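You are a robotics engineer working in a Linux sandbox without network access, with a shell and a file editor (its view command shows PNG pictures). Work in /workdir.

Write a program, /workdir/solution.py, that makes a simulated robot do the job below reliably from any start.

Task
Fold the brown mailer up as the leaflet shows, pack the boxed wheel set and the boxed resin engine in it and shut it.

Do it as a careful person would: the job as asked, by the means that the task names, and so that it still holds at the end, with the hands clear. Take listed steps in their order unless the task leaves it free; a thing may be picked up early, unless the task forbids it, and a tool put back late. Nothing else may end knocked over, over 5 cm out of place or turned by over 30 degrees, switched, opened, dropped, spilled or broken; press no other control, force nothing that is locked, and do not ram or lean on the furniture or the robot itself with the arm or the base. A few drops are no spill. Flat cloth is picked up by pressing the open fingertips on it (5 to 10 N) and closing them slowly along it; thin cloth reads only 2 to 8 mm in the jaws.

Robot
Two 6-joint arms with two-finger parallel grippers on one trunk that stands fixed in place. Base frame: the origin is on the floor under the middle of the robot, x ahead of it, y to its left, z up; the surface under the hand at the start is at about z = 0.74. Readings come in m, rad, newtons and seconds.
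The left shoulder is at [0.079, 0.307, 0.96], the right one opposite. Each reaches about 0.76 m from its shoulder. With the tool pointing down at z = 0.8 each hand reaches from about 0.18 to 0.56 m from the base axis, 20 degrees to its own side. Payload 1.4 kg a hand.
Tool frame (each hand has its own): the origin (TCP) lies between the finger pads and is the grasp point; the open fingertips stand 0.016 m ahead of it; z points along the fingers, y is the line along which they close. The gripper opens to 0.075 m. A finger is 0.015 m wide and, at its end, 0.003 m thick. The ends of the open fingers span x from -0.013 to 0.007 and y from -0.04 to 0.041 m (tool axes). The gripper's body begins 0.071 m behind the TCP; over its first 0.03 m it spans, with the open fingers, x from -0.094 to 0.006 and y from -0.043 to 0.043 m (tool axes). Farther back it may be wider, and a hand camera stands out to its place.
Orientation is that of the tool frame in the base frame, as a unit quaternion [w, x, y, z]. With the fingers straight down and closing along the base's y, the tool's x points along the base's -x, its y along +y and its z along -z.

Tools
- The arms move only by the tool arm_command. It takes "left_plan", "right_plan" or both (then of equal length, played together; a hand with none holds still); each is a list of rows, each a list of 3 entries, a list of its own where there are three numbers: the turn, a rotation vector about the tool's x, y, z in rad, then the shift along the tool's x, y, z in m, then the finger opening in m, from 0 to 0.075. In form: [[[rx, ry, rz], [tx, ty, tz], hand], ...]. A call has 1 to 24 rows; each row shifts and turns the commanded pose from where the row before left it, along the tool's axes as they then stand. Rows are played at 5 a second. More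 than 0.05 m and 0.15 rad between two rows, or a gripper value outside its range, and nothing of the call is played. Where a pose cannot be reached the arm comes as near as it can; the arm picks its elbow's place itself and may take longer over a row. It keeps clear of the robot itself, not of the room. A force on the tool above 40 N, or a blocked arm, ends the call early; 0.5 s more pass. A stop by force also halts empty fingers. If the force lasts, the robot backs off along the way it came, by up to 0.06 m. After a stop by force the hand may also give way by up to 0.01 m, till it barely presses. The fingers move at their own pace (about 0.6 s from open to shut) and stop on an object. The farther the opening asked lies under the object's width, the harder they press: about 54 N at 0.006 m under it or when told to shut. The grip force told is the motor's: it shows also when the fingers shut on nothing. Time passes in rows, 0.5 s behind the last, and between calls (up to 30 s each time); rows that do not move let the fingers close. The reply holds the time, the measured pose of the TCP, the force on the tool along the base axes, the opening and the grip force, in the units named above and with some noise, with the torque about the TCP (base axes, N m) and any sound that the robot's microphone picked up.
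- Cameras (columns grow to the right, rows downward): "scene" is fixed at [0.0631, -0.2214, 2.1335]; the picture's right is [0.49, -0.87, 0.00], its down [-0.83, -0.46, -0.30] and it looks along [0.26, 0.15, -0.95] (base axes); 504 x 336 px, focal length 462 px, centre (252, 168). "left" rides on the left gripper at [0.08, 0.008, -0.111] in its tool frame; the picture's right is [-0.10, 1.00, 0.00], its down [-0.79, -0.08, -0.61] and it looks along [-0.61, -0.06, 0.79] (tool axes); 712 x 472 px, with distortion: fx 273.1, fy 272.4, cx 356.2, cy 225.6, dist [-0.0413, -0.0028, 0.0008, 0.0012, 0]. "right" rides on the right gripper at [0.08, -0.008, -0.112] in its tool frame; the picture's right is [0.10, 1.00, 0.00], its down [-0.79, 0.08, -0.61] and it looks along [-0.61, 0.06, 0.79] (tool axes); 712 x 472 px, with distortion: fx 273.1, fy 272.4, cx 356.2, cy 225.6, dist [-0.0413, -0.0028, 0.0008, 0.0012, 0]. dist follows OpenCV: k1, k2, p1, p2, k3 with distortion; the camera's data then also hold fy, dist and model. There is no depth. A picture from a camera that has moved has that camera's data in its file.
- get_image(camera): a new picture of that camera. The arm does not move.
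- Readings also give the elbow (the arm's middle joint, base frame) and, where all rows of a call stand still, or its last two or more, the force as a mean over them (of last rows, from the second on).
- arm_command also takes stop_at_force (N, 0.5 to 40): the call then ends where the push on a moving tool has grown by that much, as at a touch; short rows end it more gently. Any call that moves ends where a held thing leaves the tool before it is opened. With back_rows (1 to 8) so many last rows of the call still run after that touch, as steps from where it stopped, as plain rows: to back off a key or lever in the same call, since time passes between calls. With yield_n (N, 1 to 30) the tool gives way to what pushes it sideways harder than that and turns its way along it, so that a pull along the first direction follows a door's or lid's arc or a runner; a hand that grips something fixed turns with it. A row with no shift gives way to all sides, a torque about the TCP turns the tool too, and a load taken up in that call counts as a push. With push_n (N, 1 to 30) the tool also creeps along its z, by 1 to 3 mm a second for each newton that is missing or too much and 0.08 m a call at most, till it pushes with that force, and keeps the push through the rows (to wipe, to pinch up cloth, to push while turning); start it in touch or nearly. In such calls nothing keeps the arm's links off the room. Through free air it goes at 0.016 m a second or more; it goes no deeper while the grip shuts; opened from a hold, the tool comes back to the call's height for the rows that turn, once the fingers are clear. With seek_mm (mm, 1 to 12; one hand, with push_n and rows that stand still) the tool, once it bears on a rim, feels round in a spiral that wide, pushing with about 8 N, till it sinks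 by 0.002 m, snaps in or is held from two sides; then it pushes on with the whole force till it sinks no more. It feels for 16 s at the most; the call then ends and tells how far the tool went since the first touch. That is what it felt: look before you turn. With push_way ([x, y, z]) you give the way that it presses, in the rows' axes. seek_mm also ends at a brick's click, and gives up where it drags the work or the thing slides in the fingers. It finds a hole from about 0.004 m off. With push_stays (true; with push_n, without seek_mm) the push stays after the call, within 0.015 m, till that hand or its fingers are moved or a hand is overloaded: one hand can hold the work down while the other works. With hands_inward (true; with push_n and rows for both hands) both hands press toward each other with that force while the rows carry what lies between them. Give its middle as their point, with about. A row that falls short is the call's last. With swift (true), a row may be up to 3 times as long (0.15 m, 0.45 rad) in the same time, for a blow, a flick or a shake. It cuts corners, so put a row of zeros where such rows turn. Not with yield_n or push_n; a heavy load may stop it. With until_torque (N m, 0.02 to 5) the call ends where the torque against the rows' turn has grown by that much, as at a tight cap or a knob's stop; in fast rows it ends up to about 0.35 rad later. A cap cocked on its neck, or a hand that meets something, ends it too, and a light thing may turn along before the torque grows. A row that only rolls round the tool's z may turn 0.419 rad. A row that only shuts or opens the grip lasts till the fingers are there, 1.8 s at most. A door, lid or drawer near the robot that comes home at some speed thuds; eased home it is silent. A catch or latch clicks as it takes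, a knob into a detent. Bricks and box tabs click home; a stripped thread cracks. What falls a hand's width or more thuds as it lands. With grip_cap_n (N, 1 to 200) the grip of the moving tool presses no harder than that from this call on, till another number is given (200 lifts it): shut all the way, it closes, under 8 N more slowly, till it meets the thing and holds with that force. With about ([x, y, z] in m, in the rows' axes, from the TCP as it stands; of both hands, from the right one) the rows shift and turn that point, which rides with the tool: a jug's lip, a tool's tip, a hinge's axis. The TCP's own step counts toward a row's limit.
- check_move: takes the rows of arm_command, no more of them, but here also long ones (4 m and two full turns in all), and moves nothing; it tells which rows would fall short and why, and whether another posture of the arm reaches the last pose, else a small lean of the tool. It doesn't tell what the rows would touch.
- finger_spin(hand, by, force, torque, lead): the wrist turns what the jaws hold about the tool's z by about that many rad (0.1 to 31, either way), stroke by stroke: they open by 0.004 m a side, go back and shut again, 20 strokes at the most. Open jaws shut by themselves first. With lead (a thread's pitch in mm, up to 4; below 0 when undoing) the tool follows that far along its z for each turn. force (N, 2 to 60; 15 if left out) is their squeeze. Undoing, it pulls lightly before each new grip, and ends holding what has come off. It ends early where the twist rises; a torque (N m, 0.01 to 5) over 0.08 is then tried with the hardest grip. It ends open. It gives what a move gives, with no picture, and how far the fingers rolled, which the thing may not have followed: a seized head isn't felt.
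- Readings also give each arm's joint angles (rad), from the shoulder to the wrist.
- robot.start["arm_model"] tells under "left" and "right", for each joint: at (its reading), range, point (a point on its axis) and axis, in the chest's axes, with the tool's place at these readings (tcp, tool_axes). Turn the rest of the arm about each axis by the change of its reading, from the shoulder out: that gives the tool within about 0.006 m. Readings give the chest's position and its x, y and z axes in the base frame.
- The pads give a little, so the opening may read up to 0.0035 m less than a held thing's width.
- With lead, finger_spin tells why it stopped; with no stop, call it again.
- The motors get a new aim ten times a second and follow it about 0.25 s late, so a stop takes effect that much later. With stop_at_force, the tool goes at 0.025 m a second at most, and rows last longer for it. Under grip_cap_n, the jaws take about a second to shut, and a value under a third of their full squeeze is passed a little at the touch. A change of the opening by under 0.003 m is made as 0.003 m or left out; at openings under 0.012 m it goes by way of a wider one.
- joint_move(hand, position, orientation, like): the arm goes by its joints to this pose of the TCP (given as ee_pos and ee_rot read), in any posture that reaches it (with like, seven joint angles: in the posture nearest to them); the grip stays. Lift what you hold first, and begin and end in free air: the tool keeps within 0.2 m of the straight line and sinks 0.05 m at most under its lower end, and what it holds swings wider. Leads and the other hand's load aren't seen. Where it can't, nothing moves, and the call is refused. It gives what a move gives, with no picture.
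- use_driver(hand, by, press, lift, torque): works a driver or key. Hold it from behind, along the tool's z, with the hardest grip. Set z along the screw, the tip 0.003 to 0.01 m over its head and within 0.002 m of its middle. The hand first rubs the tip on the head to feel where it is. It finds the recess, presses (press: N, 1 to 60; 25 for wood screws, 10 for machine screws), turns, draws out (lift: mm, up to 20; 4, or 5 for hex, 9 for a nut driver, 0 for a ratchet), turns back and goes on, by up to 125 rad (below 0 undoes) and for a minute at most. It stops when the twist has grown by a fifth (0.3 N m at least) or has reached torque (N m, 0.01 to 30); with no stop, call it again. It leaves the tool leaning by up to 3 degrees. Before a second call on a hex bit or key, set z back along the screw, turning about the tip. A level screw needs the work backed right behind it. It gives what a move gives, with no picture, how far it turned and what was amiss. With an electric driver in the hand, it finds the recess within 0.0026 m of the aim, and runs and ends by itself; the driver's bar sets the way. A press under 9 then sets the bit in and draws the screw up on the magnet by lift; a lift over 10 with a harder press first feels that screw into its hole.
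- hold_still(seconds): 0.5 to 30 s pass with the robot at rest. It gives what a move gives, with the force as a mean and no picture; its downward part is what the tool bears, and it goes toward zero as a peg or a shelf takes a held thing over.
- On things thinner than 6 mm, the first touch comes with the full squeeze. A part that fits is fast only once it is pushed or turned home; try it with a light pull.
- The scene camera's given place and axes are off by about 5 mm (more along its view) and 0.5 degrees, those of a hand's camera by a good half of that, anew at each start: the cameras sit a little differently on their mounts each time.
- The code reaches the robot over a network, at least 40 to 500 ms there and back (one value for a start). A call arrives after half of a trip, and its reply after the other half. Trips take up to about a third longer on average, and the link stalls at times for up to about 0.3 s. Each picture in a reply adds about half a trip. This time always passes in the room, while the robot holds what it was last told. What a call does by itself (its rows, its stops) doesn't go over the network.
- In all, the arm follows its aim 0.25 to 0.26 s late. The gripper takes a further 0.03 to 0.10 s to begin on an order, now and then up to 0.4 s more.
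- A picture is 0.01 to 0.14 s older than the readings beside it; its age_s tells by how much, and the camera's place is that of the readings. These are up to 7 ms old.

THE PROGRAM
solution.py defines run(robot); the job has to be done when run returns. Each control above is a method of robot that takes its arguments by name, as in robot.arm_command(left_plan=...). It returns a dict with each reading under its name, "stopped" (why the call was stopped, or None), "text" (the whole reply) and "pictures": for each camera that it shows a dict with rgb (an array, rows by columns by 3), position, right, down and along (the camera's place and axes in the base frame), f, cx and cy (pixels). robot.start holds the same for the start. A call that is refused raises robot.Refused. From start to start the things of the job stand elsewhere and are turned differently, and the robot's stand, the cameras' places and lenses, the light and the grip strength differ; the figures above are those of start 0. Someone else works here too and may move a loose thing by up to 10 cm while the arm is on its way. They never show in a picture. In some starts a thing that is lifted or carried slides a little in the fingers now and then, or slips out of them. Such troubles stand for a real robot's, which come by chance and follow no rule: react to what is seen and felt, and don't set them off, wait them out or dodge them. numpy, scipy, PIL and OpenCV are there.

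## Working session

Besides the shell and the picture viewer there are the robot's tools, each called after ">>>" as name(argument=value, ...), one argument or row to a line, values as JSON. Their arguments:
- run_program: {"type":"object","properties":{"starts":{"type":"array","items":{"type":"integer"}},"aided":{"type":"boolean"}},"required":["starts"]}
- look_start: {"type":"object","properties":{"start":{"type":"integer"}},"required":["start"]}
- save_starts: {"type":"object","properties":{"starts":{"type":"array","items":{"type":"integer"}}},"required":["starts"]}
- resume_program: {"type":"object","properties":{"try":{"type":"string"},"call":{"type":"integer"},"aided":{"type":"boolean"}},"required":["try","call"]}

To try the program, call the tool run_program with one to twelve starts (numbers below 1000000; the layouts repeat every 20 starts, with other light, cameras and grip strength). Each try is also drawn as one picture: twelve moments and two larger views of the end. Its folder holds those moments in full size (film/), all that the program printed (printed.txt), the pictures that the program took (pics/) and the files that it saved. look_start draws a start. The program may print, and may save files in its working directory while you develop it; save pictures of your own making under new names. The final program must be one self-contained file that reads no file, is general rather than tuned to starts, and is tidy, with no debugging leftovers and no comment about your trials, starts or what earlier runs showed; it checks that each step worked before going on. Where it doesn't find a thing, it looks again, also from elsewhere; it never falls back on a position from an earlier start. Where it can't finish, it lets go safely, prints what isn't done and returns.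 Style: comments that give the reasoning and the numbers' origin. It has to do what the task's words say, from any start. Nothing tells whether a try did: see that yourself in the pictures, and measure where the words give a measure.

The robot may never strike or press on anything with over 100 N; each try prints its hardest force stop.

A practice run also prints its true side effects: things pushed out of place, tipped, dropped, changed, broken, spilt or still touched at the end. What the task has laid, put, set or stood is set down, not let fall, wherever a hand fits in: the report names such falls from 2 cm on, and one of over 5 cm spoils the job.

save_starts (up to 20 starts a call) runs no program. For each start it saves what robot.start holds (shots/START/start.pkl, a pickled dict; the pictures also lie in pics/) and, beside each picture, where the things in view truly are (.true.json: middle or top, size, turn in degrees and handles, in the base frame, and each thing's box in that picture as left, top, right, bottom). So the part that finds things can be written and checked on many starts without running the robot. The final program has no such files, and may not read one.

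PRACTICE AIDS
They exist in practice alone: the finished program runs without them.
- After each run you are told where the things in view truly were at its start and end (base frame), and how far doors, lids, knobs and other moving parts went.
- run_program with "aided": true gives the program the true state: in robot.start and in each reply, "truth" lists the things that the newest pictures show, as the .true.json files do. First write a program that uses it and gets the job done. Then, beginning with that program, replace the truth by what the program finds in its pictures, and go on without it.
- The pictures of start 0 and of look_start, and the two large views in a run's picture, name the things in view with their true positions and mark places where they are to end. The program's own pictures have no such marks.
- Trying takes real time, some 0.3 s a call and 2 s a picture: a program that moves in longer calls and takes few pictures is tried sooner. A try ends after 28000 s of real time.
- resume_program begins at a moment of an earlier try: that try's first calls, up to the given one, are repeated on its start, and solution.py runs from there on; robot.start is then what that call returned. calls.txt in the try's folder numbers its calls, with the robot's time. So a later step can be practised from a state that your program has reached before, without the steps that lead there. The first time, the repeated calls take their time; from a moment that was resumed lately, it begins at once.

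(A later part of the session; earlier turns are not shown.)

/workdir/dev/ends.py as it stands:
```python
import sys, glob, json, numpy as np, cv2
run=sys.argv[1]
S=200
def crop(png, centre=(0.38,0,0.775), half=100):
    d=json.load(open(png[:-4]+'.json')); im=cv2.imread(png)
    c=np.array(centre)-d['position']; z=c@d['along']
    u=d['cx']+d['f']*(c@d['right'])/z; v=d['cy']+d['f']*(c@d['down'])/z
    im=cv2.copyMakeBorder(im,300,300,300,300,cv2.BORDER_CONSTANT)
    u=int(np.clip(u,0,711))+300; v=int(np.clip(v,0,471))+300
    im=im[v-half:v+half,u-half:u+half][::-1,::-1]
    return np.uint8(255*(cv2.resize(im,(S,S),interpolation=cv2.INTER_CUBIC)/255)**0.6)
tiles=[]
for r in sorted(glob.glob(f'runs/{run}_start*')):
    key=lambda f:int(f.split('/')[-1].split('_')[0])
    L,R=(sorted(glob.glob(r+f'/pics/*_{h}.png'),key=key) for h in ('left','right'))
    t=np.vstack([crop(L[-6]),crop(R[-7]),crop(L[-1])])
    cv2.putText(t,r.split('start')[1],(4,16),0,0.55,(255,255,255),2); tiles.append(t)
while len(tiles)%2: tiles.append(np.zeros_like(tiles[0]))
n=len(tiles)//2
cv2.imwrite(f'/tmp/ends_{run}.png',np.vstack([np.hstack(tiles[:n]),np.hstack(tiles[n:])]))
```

>>> run_program(
  starts=[300,301,302,303,304,305,306,307,308,309],
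)

```text
start 300: the program ran to its end; ended at 1393 s after 611 calls; force stops 1, the hardest at 40 N; side effects: none; picture: runs/119_start300/film.png
truly, at the start (base frame, m): brown mailer middle [0.381, -0.106, 0.741], turned -63.0 degrees; boxed wheel set middle [0.546, 0.172, 0.749], turned 159.0 degrees; brown mailer inside top [0.385, -0.104, 0.743], turned -63.0 degrees; boxed resin engine middle [0.514, -0.368, 0.749], turned 169.0 degrees; folded blue t-shirt middle [0.56, 0.553, 0.771], turned -89.0 degrees; folded blue t-shirt middle [0.563, 0.557, 0.75], turned -91.0 degrees; brown mailer right front ear middle [0.356, -0.248, 0.741], turned to -0.0 degrees (shut 90.0, open 0.0); brown mailer left inner wall middle [0.294, 0.067, 0.741], turned to 0.0 degrees (shut 90.0, open 0.0); brown mailer right inner wall middle [0.469, -0.279, 0.741], turned to 0.0 degrees (shut 90.0, open 0.0); brown mailer right wall top middle [0.454, -0.248, 0.741], turned to 0.0 degrees (shut 90.0, open 0.0); brown mailer left wall top middle [0.309, 0.037, 0.741], turned to 0.0 degrees (shut 90.0, open 0.0)
truly, at the end (base frame, m): folded blue t-shirt middle [0.56, 0.553, 0.771], turned -89.0 degrees; brown mailer right wall top middle [0.362, -0.093, 0.804], turned to 92.6 degrees (shut 90.0, open 0.0); folded blue t-shirt middle [0.563, 0.557, 0.75], turned -91.0 degrees; brown mailer left wall top middle [0.361, 0.087, 0.804], turned to 93.3 degrees (shut 90.0, open 0.0); brown mailer right outer wall middle [0.362, -0.096, 0.773], turned to 89.6 degrees (shut 90.0, open 0.0); brown mailer left outer wall middle [0.361, 0.091, 0.773], turned to 89.6 degrees (shut 90.0, open 0.0); brown mailer right inner wall middle [0.362, -0.089,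 0.773], turned to 86.7 degrees (shut 90.0, open 0.0); brown mailer left inner wall middle [0.361, 0.084, 0.773], turned to 86.1 degrees (shut 90.0, open 0.0); brown mailer left lid wing middle [0.362, 0.078, 0.779], turned to 93.7 degrees (shut 90.0, open 0.0); brown mailer lid middle [0.362, -0.003, 0.802], turned to 91.2 degrees (shut 90.0, open 0.0); brown mailer front wall middle [0.305, -0.003, 0.773], turned to 89.2 degrees (shut 90.0, open 0.0)
truly, parts that move: brown mailer right front ear turns from 90 (shut) to 0 (open) degrees: -0 at the start, -6.1 to 149.3 on the way, 89.5 at the end; brown mailer left inner wall turns from 90 (shut) to 0 (open) degrees: 0 at the start, -0.1 to 134.4 on the way, 86.1 at the end; brown mailer right inner wall turns from 90 (shut) to 0 (open) degrees: 0 at the start, 0 to 138.8 on the way, 86.7 at the end; brown mailer right wall top turns from 90 (shut) to 0 (open) degrees: 0 at the start, -1.3 to 94 on the way, 92.6 at the end; brown mailer left wall top turns from 90 (shut) to 0 (open) degrees: 0 at the start, -15.8 to 94.9 on the way, 93.3 at the end; brown mailer front wall turns from 90 (shut) to 0 (open) degrees: 0 at the start, 0 to 137.8 on the way, 89.2 at the end; brown mailer right outer wall turns from 90 (shut) to 0 (open) degrees: -0 at the start, -1.8 to 111.2 on the way, 89.6 at the end; brown mailer left front ear turns from 90 (shut) to 0 (open) degrees: -0 at the start, -6.1 to 141.5 on the way, 89.5 at the end
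The mailer is folded, packed and shut.

start 301: the program ran to its end; ended at 1304 s after 579 calls; force stops 0; side effects: none; picture: runs/119_start301/film.png
truly, at the start (base frame, m): brown mailer middle [0.407, -0.007, 0.741], turned -82.0 degrees; boxed wheel set middle [0.63, 0.296, 0.749], turned 58.0 degrees; brown mailer inside top [0.411, -0.006, 0.743], turned -82.0 degrees; boxed resin engine middle [0.651, -0.251, 0.749], turned -89.0 degrees; brown mailer left inner wall middle [0.381, 0.185, 0.741], turned to 0.0 degrees (shut 90.0, open 0.0); brown mailer right inner wall middle [0.434, -0.199, 0.741], turned to 0.0 degrees (shut 90.0, open 0.0); brown mailer left wall top middle [0.385, 0.152, 0.741], turned to 0.0 degrees (shut 90.0, open 0.0); brown mailer right wall top middle [0.429, -0.165, 0.741], turned to 0.0 degrees (shut 90.0, open 0.0); brown mailer right front ear middle [0.337, -0.133, 0.741], turned to -0.0 degrees (shut 90.0, open 0.0); brown mailer left outer wall middle [0.39, 0.117, 0.741], turned to -0.0 degrees (shut 90.0, open 0.0); brown mailer left front ear middle [0.306, 0.095, 0.741], turned to -0.0 degrees (shut 90.0, open 0.0); brown mailer right outer wall middle [0.424, -0.131, 0.741], turned to -0.0 degrees (shut 90.0, open 0.0)
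truly, at the end (base frame, m): brown mailer right wall top middle [0.361, -0.102, 0.804], turned to 92.6 degrees (shut 90.0, open 0.0); brown mailer right outer wall middle [0.362, -0.106, 0.773], turned to 89.6 degrees (shut 90.0, open 0.0); brown mailer left wall top middle [0.348, 0.078, 0.804], turned to 93.3 degrees (shut 90.0, open 0.0); brown mailer right inner wall middle [0.361, -0.098, 0.773], turned to 86.7 degrees (shut 90.0, open 0.0); brown mailer left outer wall middle [0.348, 0.081, 0.773], turned to 89.6 degrees (shut 90.0, open 0.0); brown mailer left inner wall middle [0.349, 0.074, 0.773], turned to 86.0 degrees (shut 90.0, open 0.0); brown mailer left lid wing middle [0.35, 0.068, 0.779], turned to 94.8 degrees (shut 90.0, open 0.0); brown mailer lid middle [0.355, -0.012, 0.802], turned to 91.2 degrees (shut 90.0, open 0.0); brown mailer front wall middle [0.298, -0.016, 0.773], turned to 89.2 degrees (shut 90.0, open 0.0)
truly, parts that move: brown mailer left inner wall turns from 90 (shut) to 0 (open) degrees: 0 at the start, 0 to 132.5 on the way, 86 at the end; brown mailer right inner wall turns from 90 (shut) to 0 (open) degrees: 0 at the start, 0 to 137 on the way, 86.7 at the end; brown mailer left wall top turns from 90 (shut) to 0 (open) degrees: 0 at the start, -1.4 to 94.9 on the way, 93.3 at the end; brown mailer right wall top turns from 90 (shut) to 0 (open) degrees: 0 at the start, -1.5 to 94 on the way, 92.6 at the end; brown mailer right front ear turns from 90 (shut) to 0 (open) degrees: -0 at the start, -3.9 to 140.1 on the way, 89.5 at the end; brown mailer left outer wall turns from 90 (shut) to 0 (open) degrees: -0 at the start, -0.1 to 92.7 on the way, 89.6 at the end; brown mailer left front ear turns from 90 (shut)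 to 0 (open) degrees: -0 at the start, -3.9 to 115.9 on the way, 89.5 at the end; brown mailer right outer wall turns from 90 (shut) to 0 (open) degrees: -0 at the start, -0.7 to 107.4 on the way, 89.6 at the end
The mailer is folded, packed and shut.

start 302: the program ran to its end; ended at 1358 s after 574 calls; force stops 0; side effects: none; picture: runs/119_start302/film.png
truly, at the start (base frame, m): brown mailer middle [0.264, -0.011, 0.741], turned -114.0 degrees; boxed wheel set middle [0.441, 0.213, 0.749], turned 124.0 degrees; brown mailer inside top [0.267, -0.012, 0.743], turned -114.0 degrees; boxed resin engine middle [0.524, -0.29, 0.749], turned 24.0 degrees; brown mailer left wall top middle [0.329, 0.135, 0.741], turned to 0.0 degrees (shut 90.0, open 0.0); brown mailer left outer wall middle [0.315, 0.103, 0.741], turned to -0.0 degrees (shut 90.0, open 0.0); brown mailer left inner wall middle [0.343, 0.167, 0.741], turned to 0.0 degrees (shut 90.0, open 0.0); brown mailer left front ear middle [0.231, 0.13, 0.741], turned to -0.0 degrees (shut 90.0, open 0.0); brown mailer left back ear middle [0.39, 0.059, 0.741], turned to 0.0 degrees (shut 90.0, open 0.0); brown mailer front wall middle [0.184, 0.025, 0.741], turned to 0.0 degrees (shut 90.0, open 0.0); brown mailer back wall middle [0.344, -0.047, 0.741], turned to -0.0 degrees (shut 90.0, open 0.0); brown mailer left lid wing middle [0.466, 0.014, 0.741], turned to 0.0 degrees (shut 90.0, open 0.0); brown mailer lid middle [0.423, -0.082, 0.741], turned to -0.0 degrees (shut 90.0, open 0.0); brown mailer right front ear middle [0.138, -0.08, 0.741], turned to -0.0 degrees (shut 90.0, open 0.0); brown mailer right outer wall middle [0.213, -0.125, 0.741], turned to -0.0 degrees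 (shut 90.0, open 0.0); brown mailer right back ear middle [0.296, -0.151, 0.741], turned to 0.0 degrees (shut 90.0, open 0.0)
truly, at the end (base frame, m): folded blue t-shirt middle [0.51, 0.603, 0.771], turned -89.0 degrees; folded blue t-shirt middle [0.513, 0.607, 0.75], turned -91.0 degrees; brown mailer right wall top middle [0.369, -0.095, 0.804], turned to 92.7 degrees (shut 90.0, open 0.0); brown mailer left wall top middle [0.372, 0.085, 0.804], turned to 93.3 degrees (shut 90.0, open 0.0); brown mailer right outer wall middle [0.369, -0.099, 0.773], turned to 89.6 degrees (shut 90.0, open 0.0); brown mailer right inner wall middle [0.369, -0.092, 0.773], turned to 86.6 degrees (shut 90.0, open 0.0); brown mailer left outer wall middle [0.372, 0.088, 0.773], turned to 89.6 degrees (shut 90.0, open 0.0); brown mailer left inner wall middle [0.372, 0.081, 0.773], turned to 86.1 degrees (shut 90.0, open 0.0); brown mailer left lid wing middle [0.373, 0.075, 0.779], turned to 94.7 degrees (shut 90.0, open 0.0); brown mailer lid middle [0.371, -0.005, 0.802], turned to 91.1 degrees (shut 90.0, open 0.0); brown mailer front wall middle [0.313, -0.004, 0.773], turned to 89.2 degrees (shut 90.0, open 0.0)
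truly, parts that move: brown mailer left wall top turns from 90 (shut) to 0 (open) degrees: 0 at the start, -1.5 to 94.9 on the way, 93.3 at the end; brown mailer left outer wall turns from 90 (shut) to 0 (open) degrees: -0 at the start, -0.1 to 94.6 on the way, 89.6 at the end; brown mailer left inner wall turns from 90 (shut) to 0 (open) degrees: 0 at the start, 0 to 133.1 on the way, 86.1 at the end; brown mailer left front ear turns from 90 (shut) to 0 (open) degrees: -0 at the start, -4.5 to 115.9 on the way, 89.5 at the end; brown mailer left back ear turns from 90 (shut) to 0 (open) degrees: 0 at the start, -9 to 115.2 on the way, 89.5 at the end; brown mailer front wall turns from 90 (shut) to 0 (open) degrees: 0 at the start, 0 to 137 on the way, 89.2 at the end; brown mailer back wall turns from 90 (shut) to 0 (open) degrees: -0 at the start, -0.1 to 92.7 on the way, 91.2 at the end; brown mailer left lid wing turns from 90 (shut) to 0 (open) degrees: 0 at the start, -24.9 to 164.5 on the way, 94.7 at the end
The mailer is folded, packed and shut.

start 303: the program ran to its end; ended at 1200 s after 571 calls; force stops 0; side effects: none; picture: runs/119_start303/film.png
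truly, at the start (base frame, m): brown mailer middle [0.384, -0.044, 0.741], turned -118.0 degrees; boxed wheel set middle [0.58, 0.222, 0.749], turned -167.0 degrees; brown mailer inside top [0.387, -0.046, 0.743], turned -118.0 degrees; boxed resin engine middle [0.573, -0.329, 0.749], turned 27.0 degrees; folded blue t-shirt middle [0.61, 0.653, 0.771], turned -89.0 degrees; folded blue t-shirt middle [0.613, 0.657, 0.75], turned -91.0 degrees; brown mailer right inner wall middle [0.293, -0.216, 0.741], turned to 0.0 degrees (shut 90.0, open 0.0); brown mailer right wall top middle [0.309, -0.186, 0.741], turned to 0.0 degrees (shut 90.0, open 0.0); brown mailer right back ear middle [0.407, -0.186, 0.741], turned to 0.0 degrees (shut 90.0, open 0.0); brown mailer right lid wing middle [0.489, -0.219, 0.741], turned to 0.0 degrees (shut 90.0, open 0.0); brown mailer left inner wall middle [0.474, 0.128, 0.741], turned to 0.0 degrees (shut 90.0, open 0.0); brown mailer left front ear middle [0.361, 0.098, 0.741], turned to -0.0 degrees (shut 90.0, open 0.0); brown mailer right outer wall middle [0.325, -0.155, 0.741], turned to -0.0 degrees (shut 90.0, open 0.0)
truly, at the end (base frame, m): brown mailer right wall top middle [0.368, -0.095, 0.804], turned to 92.7 degrees (shut 90.0, open 0.0); brown mailer left wall top middle [0.367, 0.085, 0.804], turned to 93.0 degrees (shut 90.0, open 0.0); brown mailer right outer wall middle [0.368, -0.099, 0.773], turned to 89.6 degrees (shut 90.0, open 0.0); brown mailer left outer wall middle [0.367, 0.088, 0.773], turned to 89.6 degrees (shut 90.0, open 0.0); brown mailer right inner wall middle [0.368, -0.092, 0.773], turned to 86.7 degrees (shut 90.0, open 0.0); brown mailer left inner wall middle [0.367, 0.081,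 0.773], turned to 86.4 degrees (shut 90.0, open 0.0); brown mailer left lid wing middle [0.368, 0.075, 0.779], turned to 93.3 degrees (shut 90.0, open 0.0); folded blue t-shirt middle [0.61, 0.653, 0.771], turned -89.0 degrees; folded blue t-shirt middle [0.613, 0.657, 0.75], turned -91.0 degrees; brown mailer lid middle [0.368, -0.005, 0.802], turned to 91.2 degrees (shut 90.0, open 0.0); brown mailer front wall middle [0.311, -0.006, 0.773], turned to 89.2 degrees (shut 90.0, open 0.0)
truly, parts that move: brown mailer right inner wall turns from 90 (shut) to 0 (open) degrees: 0 at the start, 0 to 138.3 on the way, 86.7 at the end; brown mailer right wall top turns from 90 (shut) to 0 (open) degrees: 0 at the start, -1.4 to 94 on the way, 92.7 at the end; brown mailer right back ear turns from 90 (shut) to 0 (open) degrees: 0 at the start, -5 to 144.1 on the way, 89.5 at the end; brown mailer right lid wing turns from 90 (shut) to 0 (open) degrees: 0 at the start, -2.4 to 161.1 on the way, 94.9 at the end; brown mailer left inner wall turns from 90 (shut) to 0 (open) degrees: 0 at the start, 0 to 132.2 on the way, 86.4 at the end; brown mailer left front ear turns from 90 (shut) to 0 (open) degrees: -0 at the start, -5.9 to 115.8 on the way, 89.5 at the end; brown mailer right outer wall turns from 90 (shut) to 0 (open) degrees: -0 at the start, -0.5 to 110.1 on the way, 89.6 at the end; brown mailer right front ear turns from 90 (shut) to 0 (open) degrees: -0 at the start, -5.9 to 148.2 on the way, 89.5 at the end
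The mailer is folded, packed and shut.

start 304: the program ran to its end; ended at 1330 s after 594 calls; force stops 0; side effects: none; picture: runs/119_start304/film.png
truly, at the start (base frame, m): brown mailer middle [0.276, -0.104, 0.741], turned -72.0 degrees; boxed wheel set middle [0.413, 0.161, 0.749], turned -80.0 degrees; brown mailer inside top [0.28, -0.103, 0.743], turned -72.0 degrees; boxed resin engine middle [0.447, -0.366, 0.749], turned -110.0 degrees; brown mailer right outer wall middle [0.314, -0.224, 0.741], turned to -0.0 degrees (shut 90.0, open 0.0); brown mailer right wall top middle [0.325, -0.257, 0.741], turned to 0.0 degrees (shut 90.0, open 0.0); brown mailer right inner wall middle [0.335, -0.289, 0.741], turned to 0.0 degrees (shut 90.0, open 0.0); brown mailer right back ear middle [0.394, -0.188, 0.741], turned to 0.0 degrees (shut 90.0, open 0.0); brown mailer right front ear middle [0.228, -0.24, 0.741], turned to -0.0 degrees (shut 90.0, open 0.0); folded blue t-shirt middle [0.46, 0.553, 0.771], turned -89.0 degrees; brown mailer back wall middle [0.36, -0.078, 0.741], turned to -0.0 degrees (shut 90.0, open 0.0); brown mailer front wall middle [0.193, -0.131, 0.741], turned to 0.0 degrees (shut 90.0, open 0.0); brown mailer right lid wing middle [0.475, -0.152, 0.741], turned to 0.0 degrees (shut 90.0, open 0.0); folded blue t-shirt middle [0.463, 0.557, 0.75], turned -91.0 degrees; brown mailer lid middle [0.443, -0.052, 0.741], turned to -0.0 degrees (shut 90.0, open 0.0); brown mailer left outer wall middle [0.238, 0.015, 0.741], turned to -0.0 degrees (shut 90.0, open 0.0)
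truly, at the end (base frame, m): folded blue t-shirt middle [0.46, 0.553, 0.771], turned -89.0 degrees; folded blue t-shirt middle [0.463, 0.557, 0.75], turned -91.0 degrees; brown mailer left wall top middle [0.374, 0.09, 0.804], turned to 93.5 degrees (shut 90.0, open 0.0); brown mailer right wall top middle [0.375, -0.09, 0.804], turned to 92.7 degrees (shut 90.0, open 0.0); brown mailer left outer wall middle [0.374, 0.093, 0.773], turned to 89.6 degrees (shut 90.0, open 0.0); brown mailer right outer wall middle [0.375, -0.094, 0.773], turned to 89.6 degrees (shut 90.0, open 0.0); brown mailer left inner wall middle [0.374, 0.086, 0.773], turned to 85.9 degrees (shut 90.0, open 0.0); brown mailer right inner wall middle [0.375, -0.087, 0.773], turned to 86.7 degrees (shut 90.0, open 0.0); brown mailer left lid wing middle [0.375, 0.08, 0.779], turned to 95.2 degrees (shut 90.0, open 0.0); brown mailer lid middle [0.375, 0.0, 0.802], turned to 91.2 degrees (shut 90.0, open 0.0); brown mailer front wall middle [0.318, -0.001, 0.773], turned to 89.2 degrees (shut 90.0, open 0.0)
truly, parts that move: brown mailer right outer wall turns from 90 (shut) to 0 (open) degrees: -0 at the start, -0.6 to 110.7 on the way, 89.6 at the end; brown mailer right wall top turns from 90 (shut) to 0 (open) degrees: 0 at the start, -1.6 to 94 on the way, 92.7 at the end; brown mailer right inner wall turns from 90 (shut) to 0 (open) degrees: 0 at the start, 0 to 139.2 on the way, 86.7 at the end; brown mailer right back ear turns from 90 (shut) to 0 (open) degrees: 0 at the start, -4.6 to 145.4 on the way, 89.5 at the end; brown mailer right front ear turns from 90 (shut) to 0 (open) degrees: -0 at the start, -6.4 to 149 on the way, 89.5 at the end; brown mailer back wall turns from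 90 (shut) to 0 (open) degrees: -0 at the start, -0 to 91.2 on the way, 91.2 at the end; brown mailer front wall turns from 90 (shut) to 0 (open) degrees: 0 at the start, 0 to 138 on the way, 89.2 at the end; brown mailer right lid wing turns from 90 (shut) to 0 (open) degrees: 0 at the start, -1.6 to 162.9 on the way, 92.6 at the end
The mailer is folded, packed and shut.

start 305: the program ran to its end; ended at 1270 s after 552 calls; force stops 0; side effects: none; picture: runs/119_start305/film.png
truly, at the start (base frame, m): brown mailer middle [0.344, -0.164, 0.741], turned -91.0 degrees; boxed wheel set middle [0.575, 0.11, 0.749], turned 26.0 degrees; brown mailer inside top [0.348, -0.164, 0.743], turned -91.0 degrees; boxed resin engine middle [0.493, -0.431, 0.749], turned 103.0 degrees; brown mailer right front ear middle [0.255, -0.278, 0.741], turned to -0.0 degrees (shut 90.0, open 0.0); brown mailer right outer wall middle [0.342, -0.289, 0.741], turned to -0.0 degrees (shut 90.0, open 0.0); brown mailer right wall top middle [0.341, -0.324, 0.741], turned to 0.0 degrees (shut 90.0, open 0.0); brown mailer right inner wall middle [0.341, -0.358, 0.741], turned to 0.0 degrees (shut 90.0, open 0.0); brown mailer front wall middle [0.256, -0.163, 0.741], turned to 0.0 degrees (shut 90.0, open 0.0); brown mailer right back ear middle [0.429, -0.28, 0.741], turned to 0.0 degrees (shut 90.0, open 0.0); brown mailer back wall middle [0.432, -0.165, 0.741], turned to -0.0 degrees (shut 90.0, open 0.0); folded blue t-shirt middle [0.56, 0.553, 0.771], turned -89.0 degrees; brown mailer left front ear middle [0.259, -0.048, 0.741], turned to -0.0 degrees (shut 90.0, open 0.0); brown mailer right lid wing middle [0.517, -0.272, 0.741], turned to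 0.0 degrees (shut 90.0, open 0.0); folded blue t-shirt middle [0.563, 0.557, 0.75], turned -91.0 degrees; brown mailer left outer wall middle [0.345, -0.039, 0.741], turned to -0.0 degrees (shut 90.0, open 0.0)
truly, at the end (base frame, m): folded blue t-shirt middle [0.56, 0.553, 0.771], turned -89.0 degrees; folded blue t-shirt middle [0.563, 0.557, 0.75], turned -91.0 degrees; brown mailer right wall top middle [0.373, -0.092, 0.804], turned to 92.7 degrees (shut 90.0, open 0.0); brown mailer right outer wall middle [0.373, -0.095, 0.773], turned to 89.6 degrees (shut 90.0, open 0.0); brown mailer left wall top middle [0.371, 0.089, 0.804], turned to 92.7 degrees (shut 90.0, open 0.0); brown mailer right inner wall middle [0.373, -0.088, 0.773], turned to 86.7 degrees (shut 90.0, open 0.0); brown mailer left outer wall middle [0.371, 0.092, 0.773], turned to 89.6 degrees (shut 90.0, open 0.0); brown mailer left inner wall middle [0.371, 0.085, 0.773], turned to 86.6 degrees (shut 90.0, open 0.0); brown mailer left lid wing middle [0.372, 0.078, 0.779], turned to 94.8 degrees (shut 90.0, open 0.0); brown mailer lid middle [0.372, -0.002, 0.802], turned to 91.2 degrees (shut 90.0, open 0.0); brown mailer front wall middle [0.315, -0.002, 0.773], turned to 89.3 degrees (shut 90.0, open 0.0)
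truly, parts that move: brown mailer right front ear turns from 90 (shut) to 0 (open) degrees: -0 at the start, -5.1 to 148 on the way, 89.5 at the end; brown mailer right outer wall turns from 90 (shut) to 0 (open) degrees: -0 at the start, -1.3 to 109.8 on the way, 89.6 at the end; brown mailer right wall top turns from 90 (shut) to 0 (open) degrees: 0 at the start, -1.5 to 94 on the way, 92.7 at the end; brown mailer right inner wall turns from 90 (shut) to 0 (open) degrees: 0 at the start, 0 to 139.9 on the way, 86.7 at the end; brown mailer front wall turns from 90 (shut) to 0 (open) degrees: 0 at the start, 0 to 137.4 on the way, 89.3 at the end; brown mailer right back ear turns from 90 (shut) to 0 (open) degrees: 0 at the start, -4.8 to 143.3 on the way, 89.5 at the end; brown mailer back wall turns from 90 (shut) to 0 (open) degrees: -0 at the start, -0 to 93.4 on the way, 91.2 at the end; brown mailer left front ear turns from 90 (shut) to 0 (open) degrees: -0 at the start, -5.1 to 116 on the way, 89.5 at the end
The mailer is folded, packed and shut.

start 306: the program ran to its end; ended at 1176 s after 562 calls; force stops 0; side effects: none; picture: runs/119_start306/film.png
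truly, at the start (base frame, m): brown mailer middle [0.309, 0.083, 0.741], turned -71.0 degrees; boxed wheel set middle [0.522, 0.329, 0.749], turned -111.0 degrees; brown mailer inside top [0.312, 0.084, 0.743], turned -71.0 degrees; boxed resin engine middle [0.491, -0.198, 0.749], turned -38.0 degrees; brown mailer left back ear middle [0.354, 0.22, 0.741], turned to 0.0 degrees (shut 90.0, open 0.0); brown mailer left lid wing middle [0.441, 0.238, 0.741], turned to 0.0 degrees (shut 90.0, open 0.0); brown mailer back wall middle [0.392, 0.111, 0.741], turned to -0.0 degrees (shut 90.0, open 0.0); brown mailer left outer wall middle [0.269, 0.202, 0.741], turned to -0.0 degrees (shut 90.0, open 0.0); brown mailer lid middle [0.474, 0.138, 0.741], turned to -0.0 degrees (shut 90.0, open 0.0); brown mailer left wall top middle [0.258, 0.235, 0.741], turned to 0.0 degrees (shut 90.0, open 0.0); brown mailer left inner wall middle [0.247, 0.267, 0.741], turned to 0.0 degrees (shut 90.0, open 0.0); brown mailer tuck flap middle [0.552, 0.165, 0.741], turned to -0.0 degrees (shut 90.0, open 0.0); brown mailer left front ear middle [0.19, 0.165, 0.741], turned to -0.0 degrees (shut 90.0, open 0.0); brown mailer right lid wing middle [0.508, 0.039, 0.741], turned to 0.0 degrees (shut 90.0, open 0.0); brown mailer right back ear middle [0.427, 0.002, 0.741], turned to 0.0 degrees (shut 90.0, open 0.0); brown mailer front wall middle [0.225, 0.055, 0.741], turned to 0.0 degrees (shut 90.0, open 0.0)
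truly, at the end (base frame, m): brown mailer right wall top middle [0.346, -0.095, 0.804], turned to 93.4 degrees (shut 90.0, open 0.0); brown mailer left wall top middle [0.35, 0.086, 0.804], turned to 92.8 degrees (shut 90.0, open 0.0); brown mailer right outer wall middle [0.346, -0.098, 0.773], turned to 89.6 degrees (shut 90.0, open 0.0); brown mailer right inner wall middle [0.346, -0.091, 0.773], turned to 86.0 degrees (shut 90.0, open 0.0); brown mailer left outer wall middle [0.35, 0.089, 0.773], turned to 89.6 degrees (shut 90.0, open 0.0); brown mailer left inner wall middle [0.35, 0.082, 0.773], turned to 86.6 degrees (shut 90.0, open 0.0); brown mailer left lid wing middle [0.35, 0.077, 0.779], turned to 91.6 degrees (shut 90.0, open 0.0); folded blue t-shirt middle [0.51, 0.703, 0.771], turned -89.0 degrees; folded blue t-shirt middle [0.513, 0.707, 0.75], turned -91.0 degrees; brown mailer lid middle [0.348, -0.004, 0.802], turned to 91.2 degrees (shut 90.0, open 0.0); brown mailer front wall middle [0.291, -0.003, 0.773], turned to 89.2 degrees (shut 90.0, open 0.0)
truly, parts that move: brown mailer left back ear turns from 90 (shut) to 0 (open) degrees: 0 at the start, -10.1 to 114.3 on the way, 89.5 at the end; brown mailer left lid wing turns from 90 (shut) to 0 (open) degrees: 0 at the start, -26.6 to 162.6 on the way, 91.6 at the end; brown mailer back wall turns from 90 (shut) to 0 (open) degrees: -0 at the start, -0 to 92.7 on the way, 91.2 at the end; brown mailer left outer wall turns from 90 (shut) to 0 (open) degrees: -0 at the start, -0 to 94.2 on the way, 89.6 at the end; brown mailer lid turns from 90 (shut) to 0 (open) degrees: -0 at the start, -12.3 to 91.3 on the way, 91.2 at the end; brown mailer left wall top turns from 90 (shut)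 to 0 (open) degrees: 0 at the start, -1.4 to 94.1 on the way, 92.8 at the end; brown mailer left inner wall turns from 90 (shut) to 0 (open) degrees: 0 at the start, 0 to 135.6 on the way, 86.6 at the end; brown mailer tuck flap turns from 90 (shut) to 0 (open) degrees: -0 at the start, -0 to 148.9 on the way, 88.4 at the end
The mailer is folded, packed and shut.

start 307: the program ran to its end; ended at 1214 s after 583 calls; force stops 0; side effects: none; picture: runs/119_start307/film.png
truly, at the start (base frame, m): brown mailer middle [0.302, 0.084, 0.741], turned -103.0 degrees; boxed wheel set middle [0.571, 0.209, 0.749], turned -21.0 degrees; brown mailer inside top [0.306, 0.083, 0.743], turned -103.0 degrees; boxed resin engine middle [0.51, -0.314, 0.749], turned -120.0 degrees; brown mailer left inner wall middle [0.346, 0.273, 0.741], turned to 0.0 degrees (shut 90.0, open 0.0); folded blue t-shirt middle [0.56, 0.703, 0.771], turned -89.0 degrees; brown mailer left wall top middle [0.338, 0.24, 0.741], turned to 0.0 degrees (shut 90.0, open 0.0); folded blue t-shirt middle [0.563, 0.707, 0.75], turned -91.0 degrees; brown mailer left front ear middle [0.244, 0.216, 0.741], turned to -0.0 degrees (shut 90.0, open 0.0); brown mailer left outer wall middle [0.33, 0.206, 0.741], turned to -0.0 degrees (shut 90.0, open 0.0); brown mailer right inner wall middle [0.258, -0.105, 0.741], turned to 0.0 degrees (shut 90.0, open 0.0); brown mailer left back ear middle [0.413, 0.176, 0.741], turned to 0.0 degrees (shut 90.0, open 0.0); brown mailer right wall top middle [0.266, -0.072, 0.741], turned to 0.0 degrees (shut 90.0, open 0.0)
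truly, at the end (base frame, m): brown mailer right wall top middle [0.353, -0.09, 0.804], turned to 93.3 degrees (shut 90.0, open 0.0); brown mailer left wall top middle [0.359, 0.091, 0.804], turned to 93.4 degrees (shut 90.0, open 0.0); brown mailer right outer wall middle [0.353, -0.093, 0.773], turned to 89.6 degrees (shut 90.0, open 0.0); brown mailer left outer wall middle [0.359, 0.094, 0.773], turned to 89.6 degrees (shut 90.0, open 0.0); brown mailer right inner wall middle [0.353, -0.086, 0.773], turned to 86.1 degrees (shut 90.0, open 0.0); brown mailer left inner wall middle [0.359, 0.087, 0.773], turned to 85.9 degrees (shut 90.0, open 0.0); brown mailer left lid wing middle [0.36, 0.082, 0.779], turned to 91.4 degrees (shut 90.0, open 0.0); folded blue t-shirt middle [0.56, 0.703, 0.771], turned -89.0 degrees; folded blue t-shirt middle [0.563, 0.707, 0.75], turned -91.0 degrees; brown mailer lid middle [0.356, 0.0, 0.802], turned to 91.2 degrees (shut 90.0, open 0.0)
truly, parts that move: brown mailer left inner wall turns from 90 (shut) to 0 (open) degrees: 0 at the start, 0 to 133.2 on the way, 85.9 at the end; brown mailer left wall top turns from 90 (shut) to 0 (open) degrees: 0 at the start, -1.6 to 94.9 on the way, 93.4 at the end; brown mailer left front ear turns from 90 (shut) to 0 (open) degrees: -0 at the start, -5.3 to 115.5 on the way, 89.5 at the end; brown mailer left outer wall turns from 90 (shut) to 0 (open) degrees: -0 at the start, -0 to 94.6 on the way, 89.6 at the end; brown mailer right inner wall turns from 90 (shut) to 0 (open) degrees: 0 at the start, 0 to 140 on the way, 86.1 at the end; brown mailer left back ear turns from 90 (shut) to 0 (open) degrees: 0 at the start, -9.4 to 114.7 on the way, 89.5 at the end; brown mailer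 right wall top turns from 90 (shut) to 0 (open) degrees: 0 at the start, -1.3 to 94.9 on the way, 93.3 at the end; brown mailer front wall turns from 90 (shut) to 0 (open) degrees: -0 at the start, -0 to 137.4 on the way, 89.2 at the end
The mailer is folded, packed and shut.

start 308: the program ran to its end; ended at 1294 s after 565 calls; force stops 0; side effects: none; picture: runs/119_start308/film.png
truly, at the start (base frame, m): brown mailer middle [0.254, -0.043, 0.741], turned -76.0 degrees; boxed wheel set middle [0.387, 0.225, 0.749], turned 115.0 degrees; brown mailer inside top [0.258, -0.042, 0.743], turned -76.0 degrees; boxed resin engine middle [0.441, -0.203, 0.749], turned -78.0 degrees; brown mailer right back ear middle [0.367, -0.133, 0.741], turned to 0.0 degrees (shut 90.0, open 0.0); brown mailer right outer wall middle [0.286, -0.164, 0.741], turned to -0.0 degrees (shut 90.0, open 0.0); brown mailer right wall top middle [0.294, -0.198, 0.741], turned to 0.0 degrees (shut 90.0, open 0.0); brown mailer right inner wall middle [0.303, -0.231, 0.741], turned to 0.0 degrees (shut 90.0, open 0.0); brown mailer left outer wall middle [0.223, 0.078, 0.741], turned to -0.0 degrees (shut 90.0, open 0.0); brown mailer left back ear middle [0.309, 0.09, 0.741], turned to 0.0 degrees (shut 90.0, open 0.0); brown mailer right lid wing middle [0.45, -0.101, 0.741], turned to 0.0 degrees (shut 90.0, open 0.0); brown mailer left wall top middle [0.214, 0.112, 0.741], turned to 0.0 degrees (shut 90.0, open 0.0); brown mailer left inner wall middle [0.206, 0.145, 0.741], turned to 0.0 degrees (shut 90.0, open 0.0); brown mailer back wall middle [0.34, -0.021, 0.741], turned to -0.0 degrees (shut 90.0, open 0.0); brown mailer right front ear middle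 [0.199, -0.176, 0.741], turned to -0.0 degrees (shut 90.0, open 0.0); brown mailer left front ear middle [0.142, 0.047, 0.741], turned to -0.0 degrees (shut 90.0, open 0.0)
truly, at the end (base frame, m): brown mailer right wall top middle [0.369, -0.096, 0.804], turned to 92.6 degrees (shut 90.0, open 0.0); brown mailer right outer wall middle [0.369, -0.099, 0.773], turned to 89.6 degrees (shut 90.0, open 0.0); folded blue t-shirt middle [0.46, 0.703, 0.771], turned -89.0 degrees; brown mailer left wall top middle [0.37, 0.085, 0.804], turned to 93.0 degrees (shut 90.0, open 0.0); brown mailer right inner wall middle [0.369, -0.092, 0.773], turned to 86.7 degrees (shut 90.0, open 0.0); brown mailer left outer wall middle [0.37, 0.088, 0.773], turned to 89.6 degrees (shut 90.0, open 0.0); folded blue t-shirt middle [0.463, 0.707, 0.75], turned -91.0 degrees; brown mailer left inner wall middle [0.37, 0.081, 0.773], turned to 86.3 degrees (shut 90.0, open 0.0); brown mailer left lid wing middle [0.371, 0.075, 0.779], turned to 93.5 degrees (shut 90.0, open 0.0); brown mailer lid middle [0.37, -0.005, 0.802], turned to 91.1 degrees (shut 90.0, open 0.0); brown mailer front wall middle [0.313, -0.005, 0.773], turned to 89.2 degrees (shut 90.0, open 0.0); brown mailer tuck flap middle [0.317, -0.005, 0.772], turned to 89.8 degrees (shut 90.0, open 0.0)
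truly, parts that move: brown mailer right back ear turns from 90 (shut) to 0 (open) degrees: 0 at the start, -5.1 to 144.7 on the way, 89.5 at the end; brown mailer right outer wall turns from 90 (shut) to 0 (open) degrees: -0 at the start, -1.1 to 111 on the way, 89.6 at the end; brown mailer right wall top turns from 90 (shut) to 0 (open) degrees: 0 at the start, -1.4 to 94 on the way, 92.6 at the end; brown mailer right inner wall turns from 90 (shut) to 0 (open) degrees: 0 at the start, 0 to 138.5 on the way, 86.7 at the end; brown mailer left outer wall turns from 90 (shut) to 0 (open) degrees: -0 at the start, -0.1 to 94.5 on the way, 89.6 at the end; brown mailer left back ear turns from 90 (shut) to 0 (open) degrees: 0 at the start, -9.4 to 115.5 on the way, 89.5 at the end; brown mailer right lid wing turns from 90 (shut) to 0 (open) degrees: 0 at the start, -2.3 to 164.2 on the way, 94.2 at the end; brown mailer left wall top turns from 90 (shut) to 0 (open) degrees: 0 at the start, -1.6 to 94.4 on the way, 93 at the end
The mailer is folded, packed and shut.

start 309: the program ran to its end; ended at 1188 s after 575 calls; force stops 0; side effects: none; picture: runs/119_start309/film.png
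truly, at the start (base frame, m): brown mailer middle [0.282, 0.094, 0.741], turned -76.0 degrees; boxed wheel set middle [0.381, 0.3, 0.749], turned 38.0 degrees; brown mailer inside top [0.286, 0.095, 0.743], turned -76.0 degrees; boxed resin engine middle [0.423, -0.276, 0.749], turned 128.0 degrees; brown mailer left back ear middle [0.339, 0.226, 0.741], turned to 0.0 degrees (shut 90.0, open 0.0); brown mailer left outer wall middle [0.252, 0.215, 0.741], turned to -0.0 degrees (shut 90.0, open 0.0); brown mailer back wall middle [0.367, 0.115, 0.741], turned to -0.0 degrees (shut 90.0, open 0.0); brown mailer left lid wing middle [0.427, 0.237, 0.741], turned to 0.0 degrees (shut 90.0, open 0.0); brown mailer left wall top middle [0.244, 0.249, 0.741], turned to 0.0 degrees (shut 90.0, open 0.0); brown mailer left inner wall middle [0.236, 0.283, 0.741], turned to 0.0 degrees (shut 90.0, open 0.0); brown mailer lid middle [0.451, 0.135, 0.741], turned to -0.0 degrees (shut 90.0, open 0.0); brown mailer left front ear middle [0.17, 0.185, 0.741], turned to -0.0 degrees (shut 90.0, open 0.0); brown mailer front wall middle [0.196, 0.073, 0.741], turned to 0.0 degrees (shut 90.0, open 0.0); brown mailer tuck flap middle [0.532, 0.154, 0.741], turned to -0.0 degrees (shut 90.0, open 0.0); brown mailer right back ear middle [0.393, 0.002, 0.741], turned to 0.0 degrees (shut 90.0, open 0.0); brown mailer right lid wing middle [0.476, 0.033, 0.741], turned to 0.0 degrees (shut 90.0, open 0.0)
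truly, at the end (base frame, m): brown mailer right wall top middle [0.36, -0.099, 0.804], turned to 92.7 degrees (shut 90.0, open 0.0); brown mailer right outer wall middle [0.36, -0.102, 0.773], turned to 89.6 degrees (shut 90.0, open 0.0); brown mailer left wall top middle [0.37, 0.082, 0.804], turned to 93.3 degrees (shut 90.0, open 0.0); folded blue t-shirt middle [0.46, 0.703, 0.771], turned -89.0 degrees; brown mailer right inner wall middle [0.361, -0.095, 0.773], turned to 86.7 degrees (shut 90.0, open 0.0); brown mailer left outer wall middle [0.37, 0.085, 0.773], turned to 89.6 degrees (shut 90.0, open 0.0); brown mailer left inner wall middle [0.37, 0.078, 0.773], turned to 86.0 degrees (shut 90.0, open 0.0); folded blue t-shirt middle [0.463, 0.707, 0.75], turned -91.0 degrees; brown mailer left lid wing middle [0.37, 0.073, 0.779], turned to 91.0 degrees (shut 90.0, open 0.0); brown mailer lid middle [0.365, -0.009, 0.802], turned to 91.2 degrees (shut 90.0, open 0.0); brown mailer front wall middle [0.308, -0.006, 0.773], turned to 89.2 degrees (shut 90.0, open 0.0)
truly, parts that move: brown mailer left back ear turns from 90 (shut) to 0 (open) degrees: 0 at the start, -9.3 to 114.7 on the way, 89.5 at the end; brown mailer left outer wall turns from 90 (shut) to 0 (open) degrees: -0 at the start, -0.1 to 94 on the way, 89.6 at the end; brown mailer back wall turns from 90 (shut) to 0 (open) degrees: -0 at the start, -0 to 94.5 on the way, 91.2 at the end; brown mailer left lid wing turns from 90 (shut) to 0 (open) degrees: 0 at the start, -25.1 to 162.6 on the way, 91 at the end; brown mailer left wall top turns from 90 (shut) to 0 (open) degrees: 0 at the start, -1.9 to 94.9 on the way, 93.3 at the end; brown mailer left inner wall turns from 90 (shut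) to 0 (open) degrees: 0 at the start, 0 to 133.3 on the way, 86 at the end; brown mailer lid turns from 90 (shut) to 0 (open) degrees: -0 at the start, -10.4 to 91.2 on the way, 91.2 at the end; brown mailer left front ear turns from 90 (shut) to 0 (open) degrees: -0 at the start, -3 to 115.7 on the way, 89.5 at the end
The mailer is folded, packed and shut.
```

```bash
cd /workdir; python3 dev/ends.py 119; python3 - <<'EOF'
import json,glob
for f in sorted(glob.glob('/workdir/shots/*/pics/000_scene.true.json'))[:0]: pass
EOF
grep -n -i "stop\|force" runs/119_start300/calls.txt | head -5; head -c 400 runs/119_start300/calls.txt
```

```text
1 3.8 s arm_command
2 4.0 s get_image
3 4.4 s get_image
4 6.9 s arm_command
5 7.1 s get_image
6 13.3 s arm_command
7 13.5 s get_image
8 16.7 s arm_command
9 17.0 s get_image
10 20.8 s arm_command
11 21.0 s get_image
12 24.9 s arm_command
13 25.1 s get_image
14 29.4 s arm_command
15 29.6 s get_image
16 32.5 s arm_command
17 32.8 s get_image
18 36.8 s arm_command
19 39.9 s arm_command
20 40.1 s get_
```

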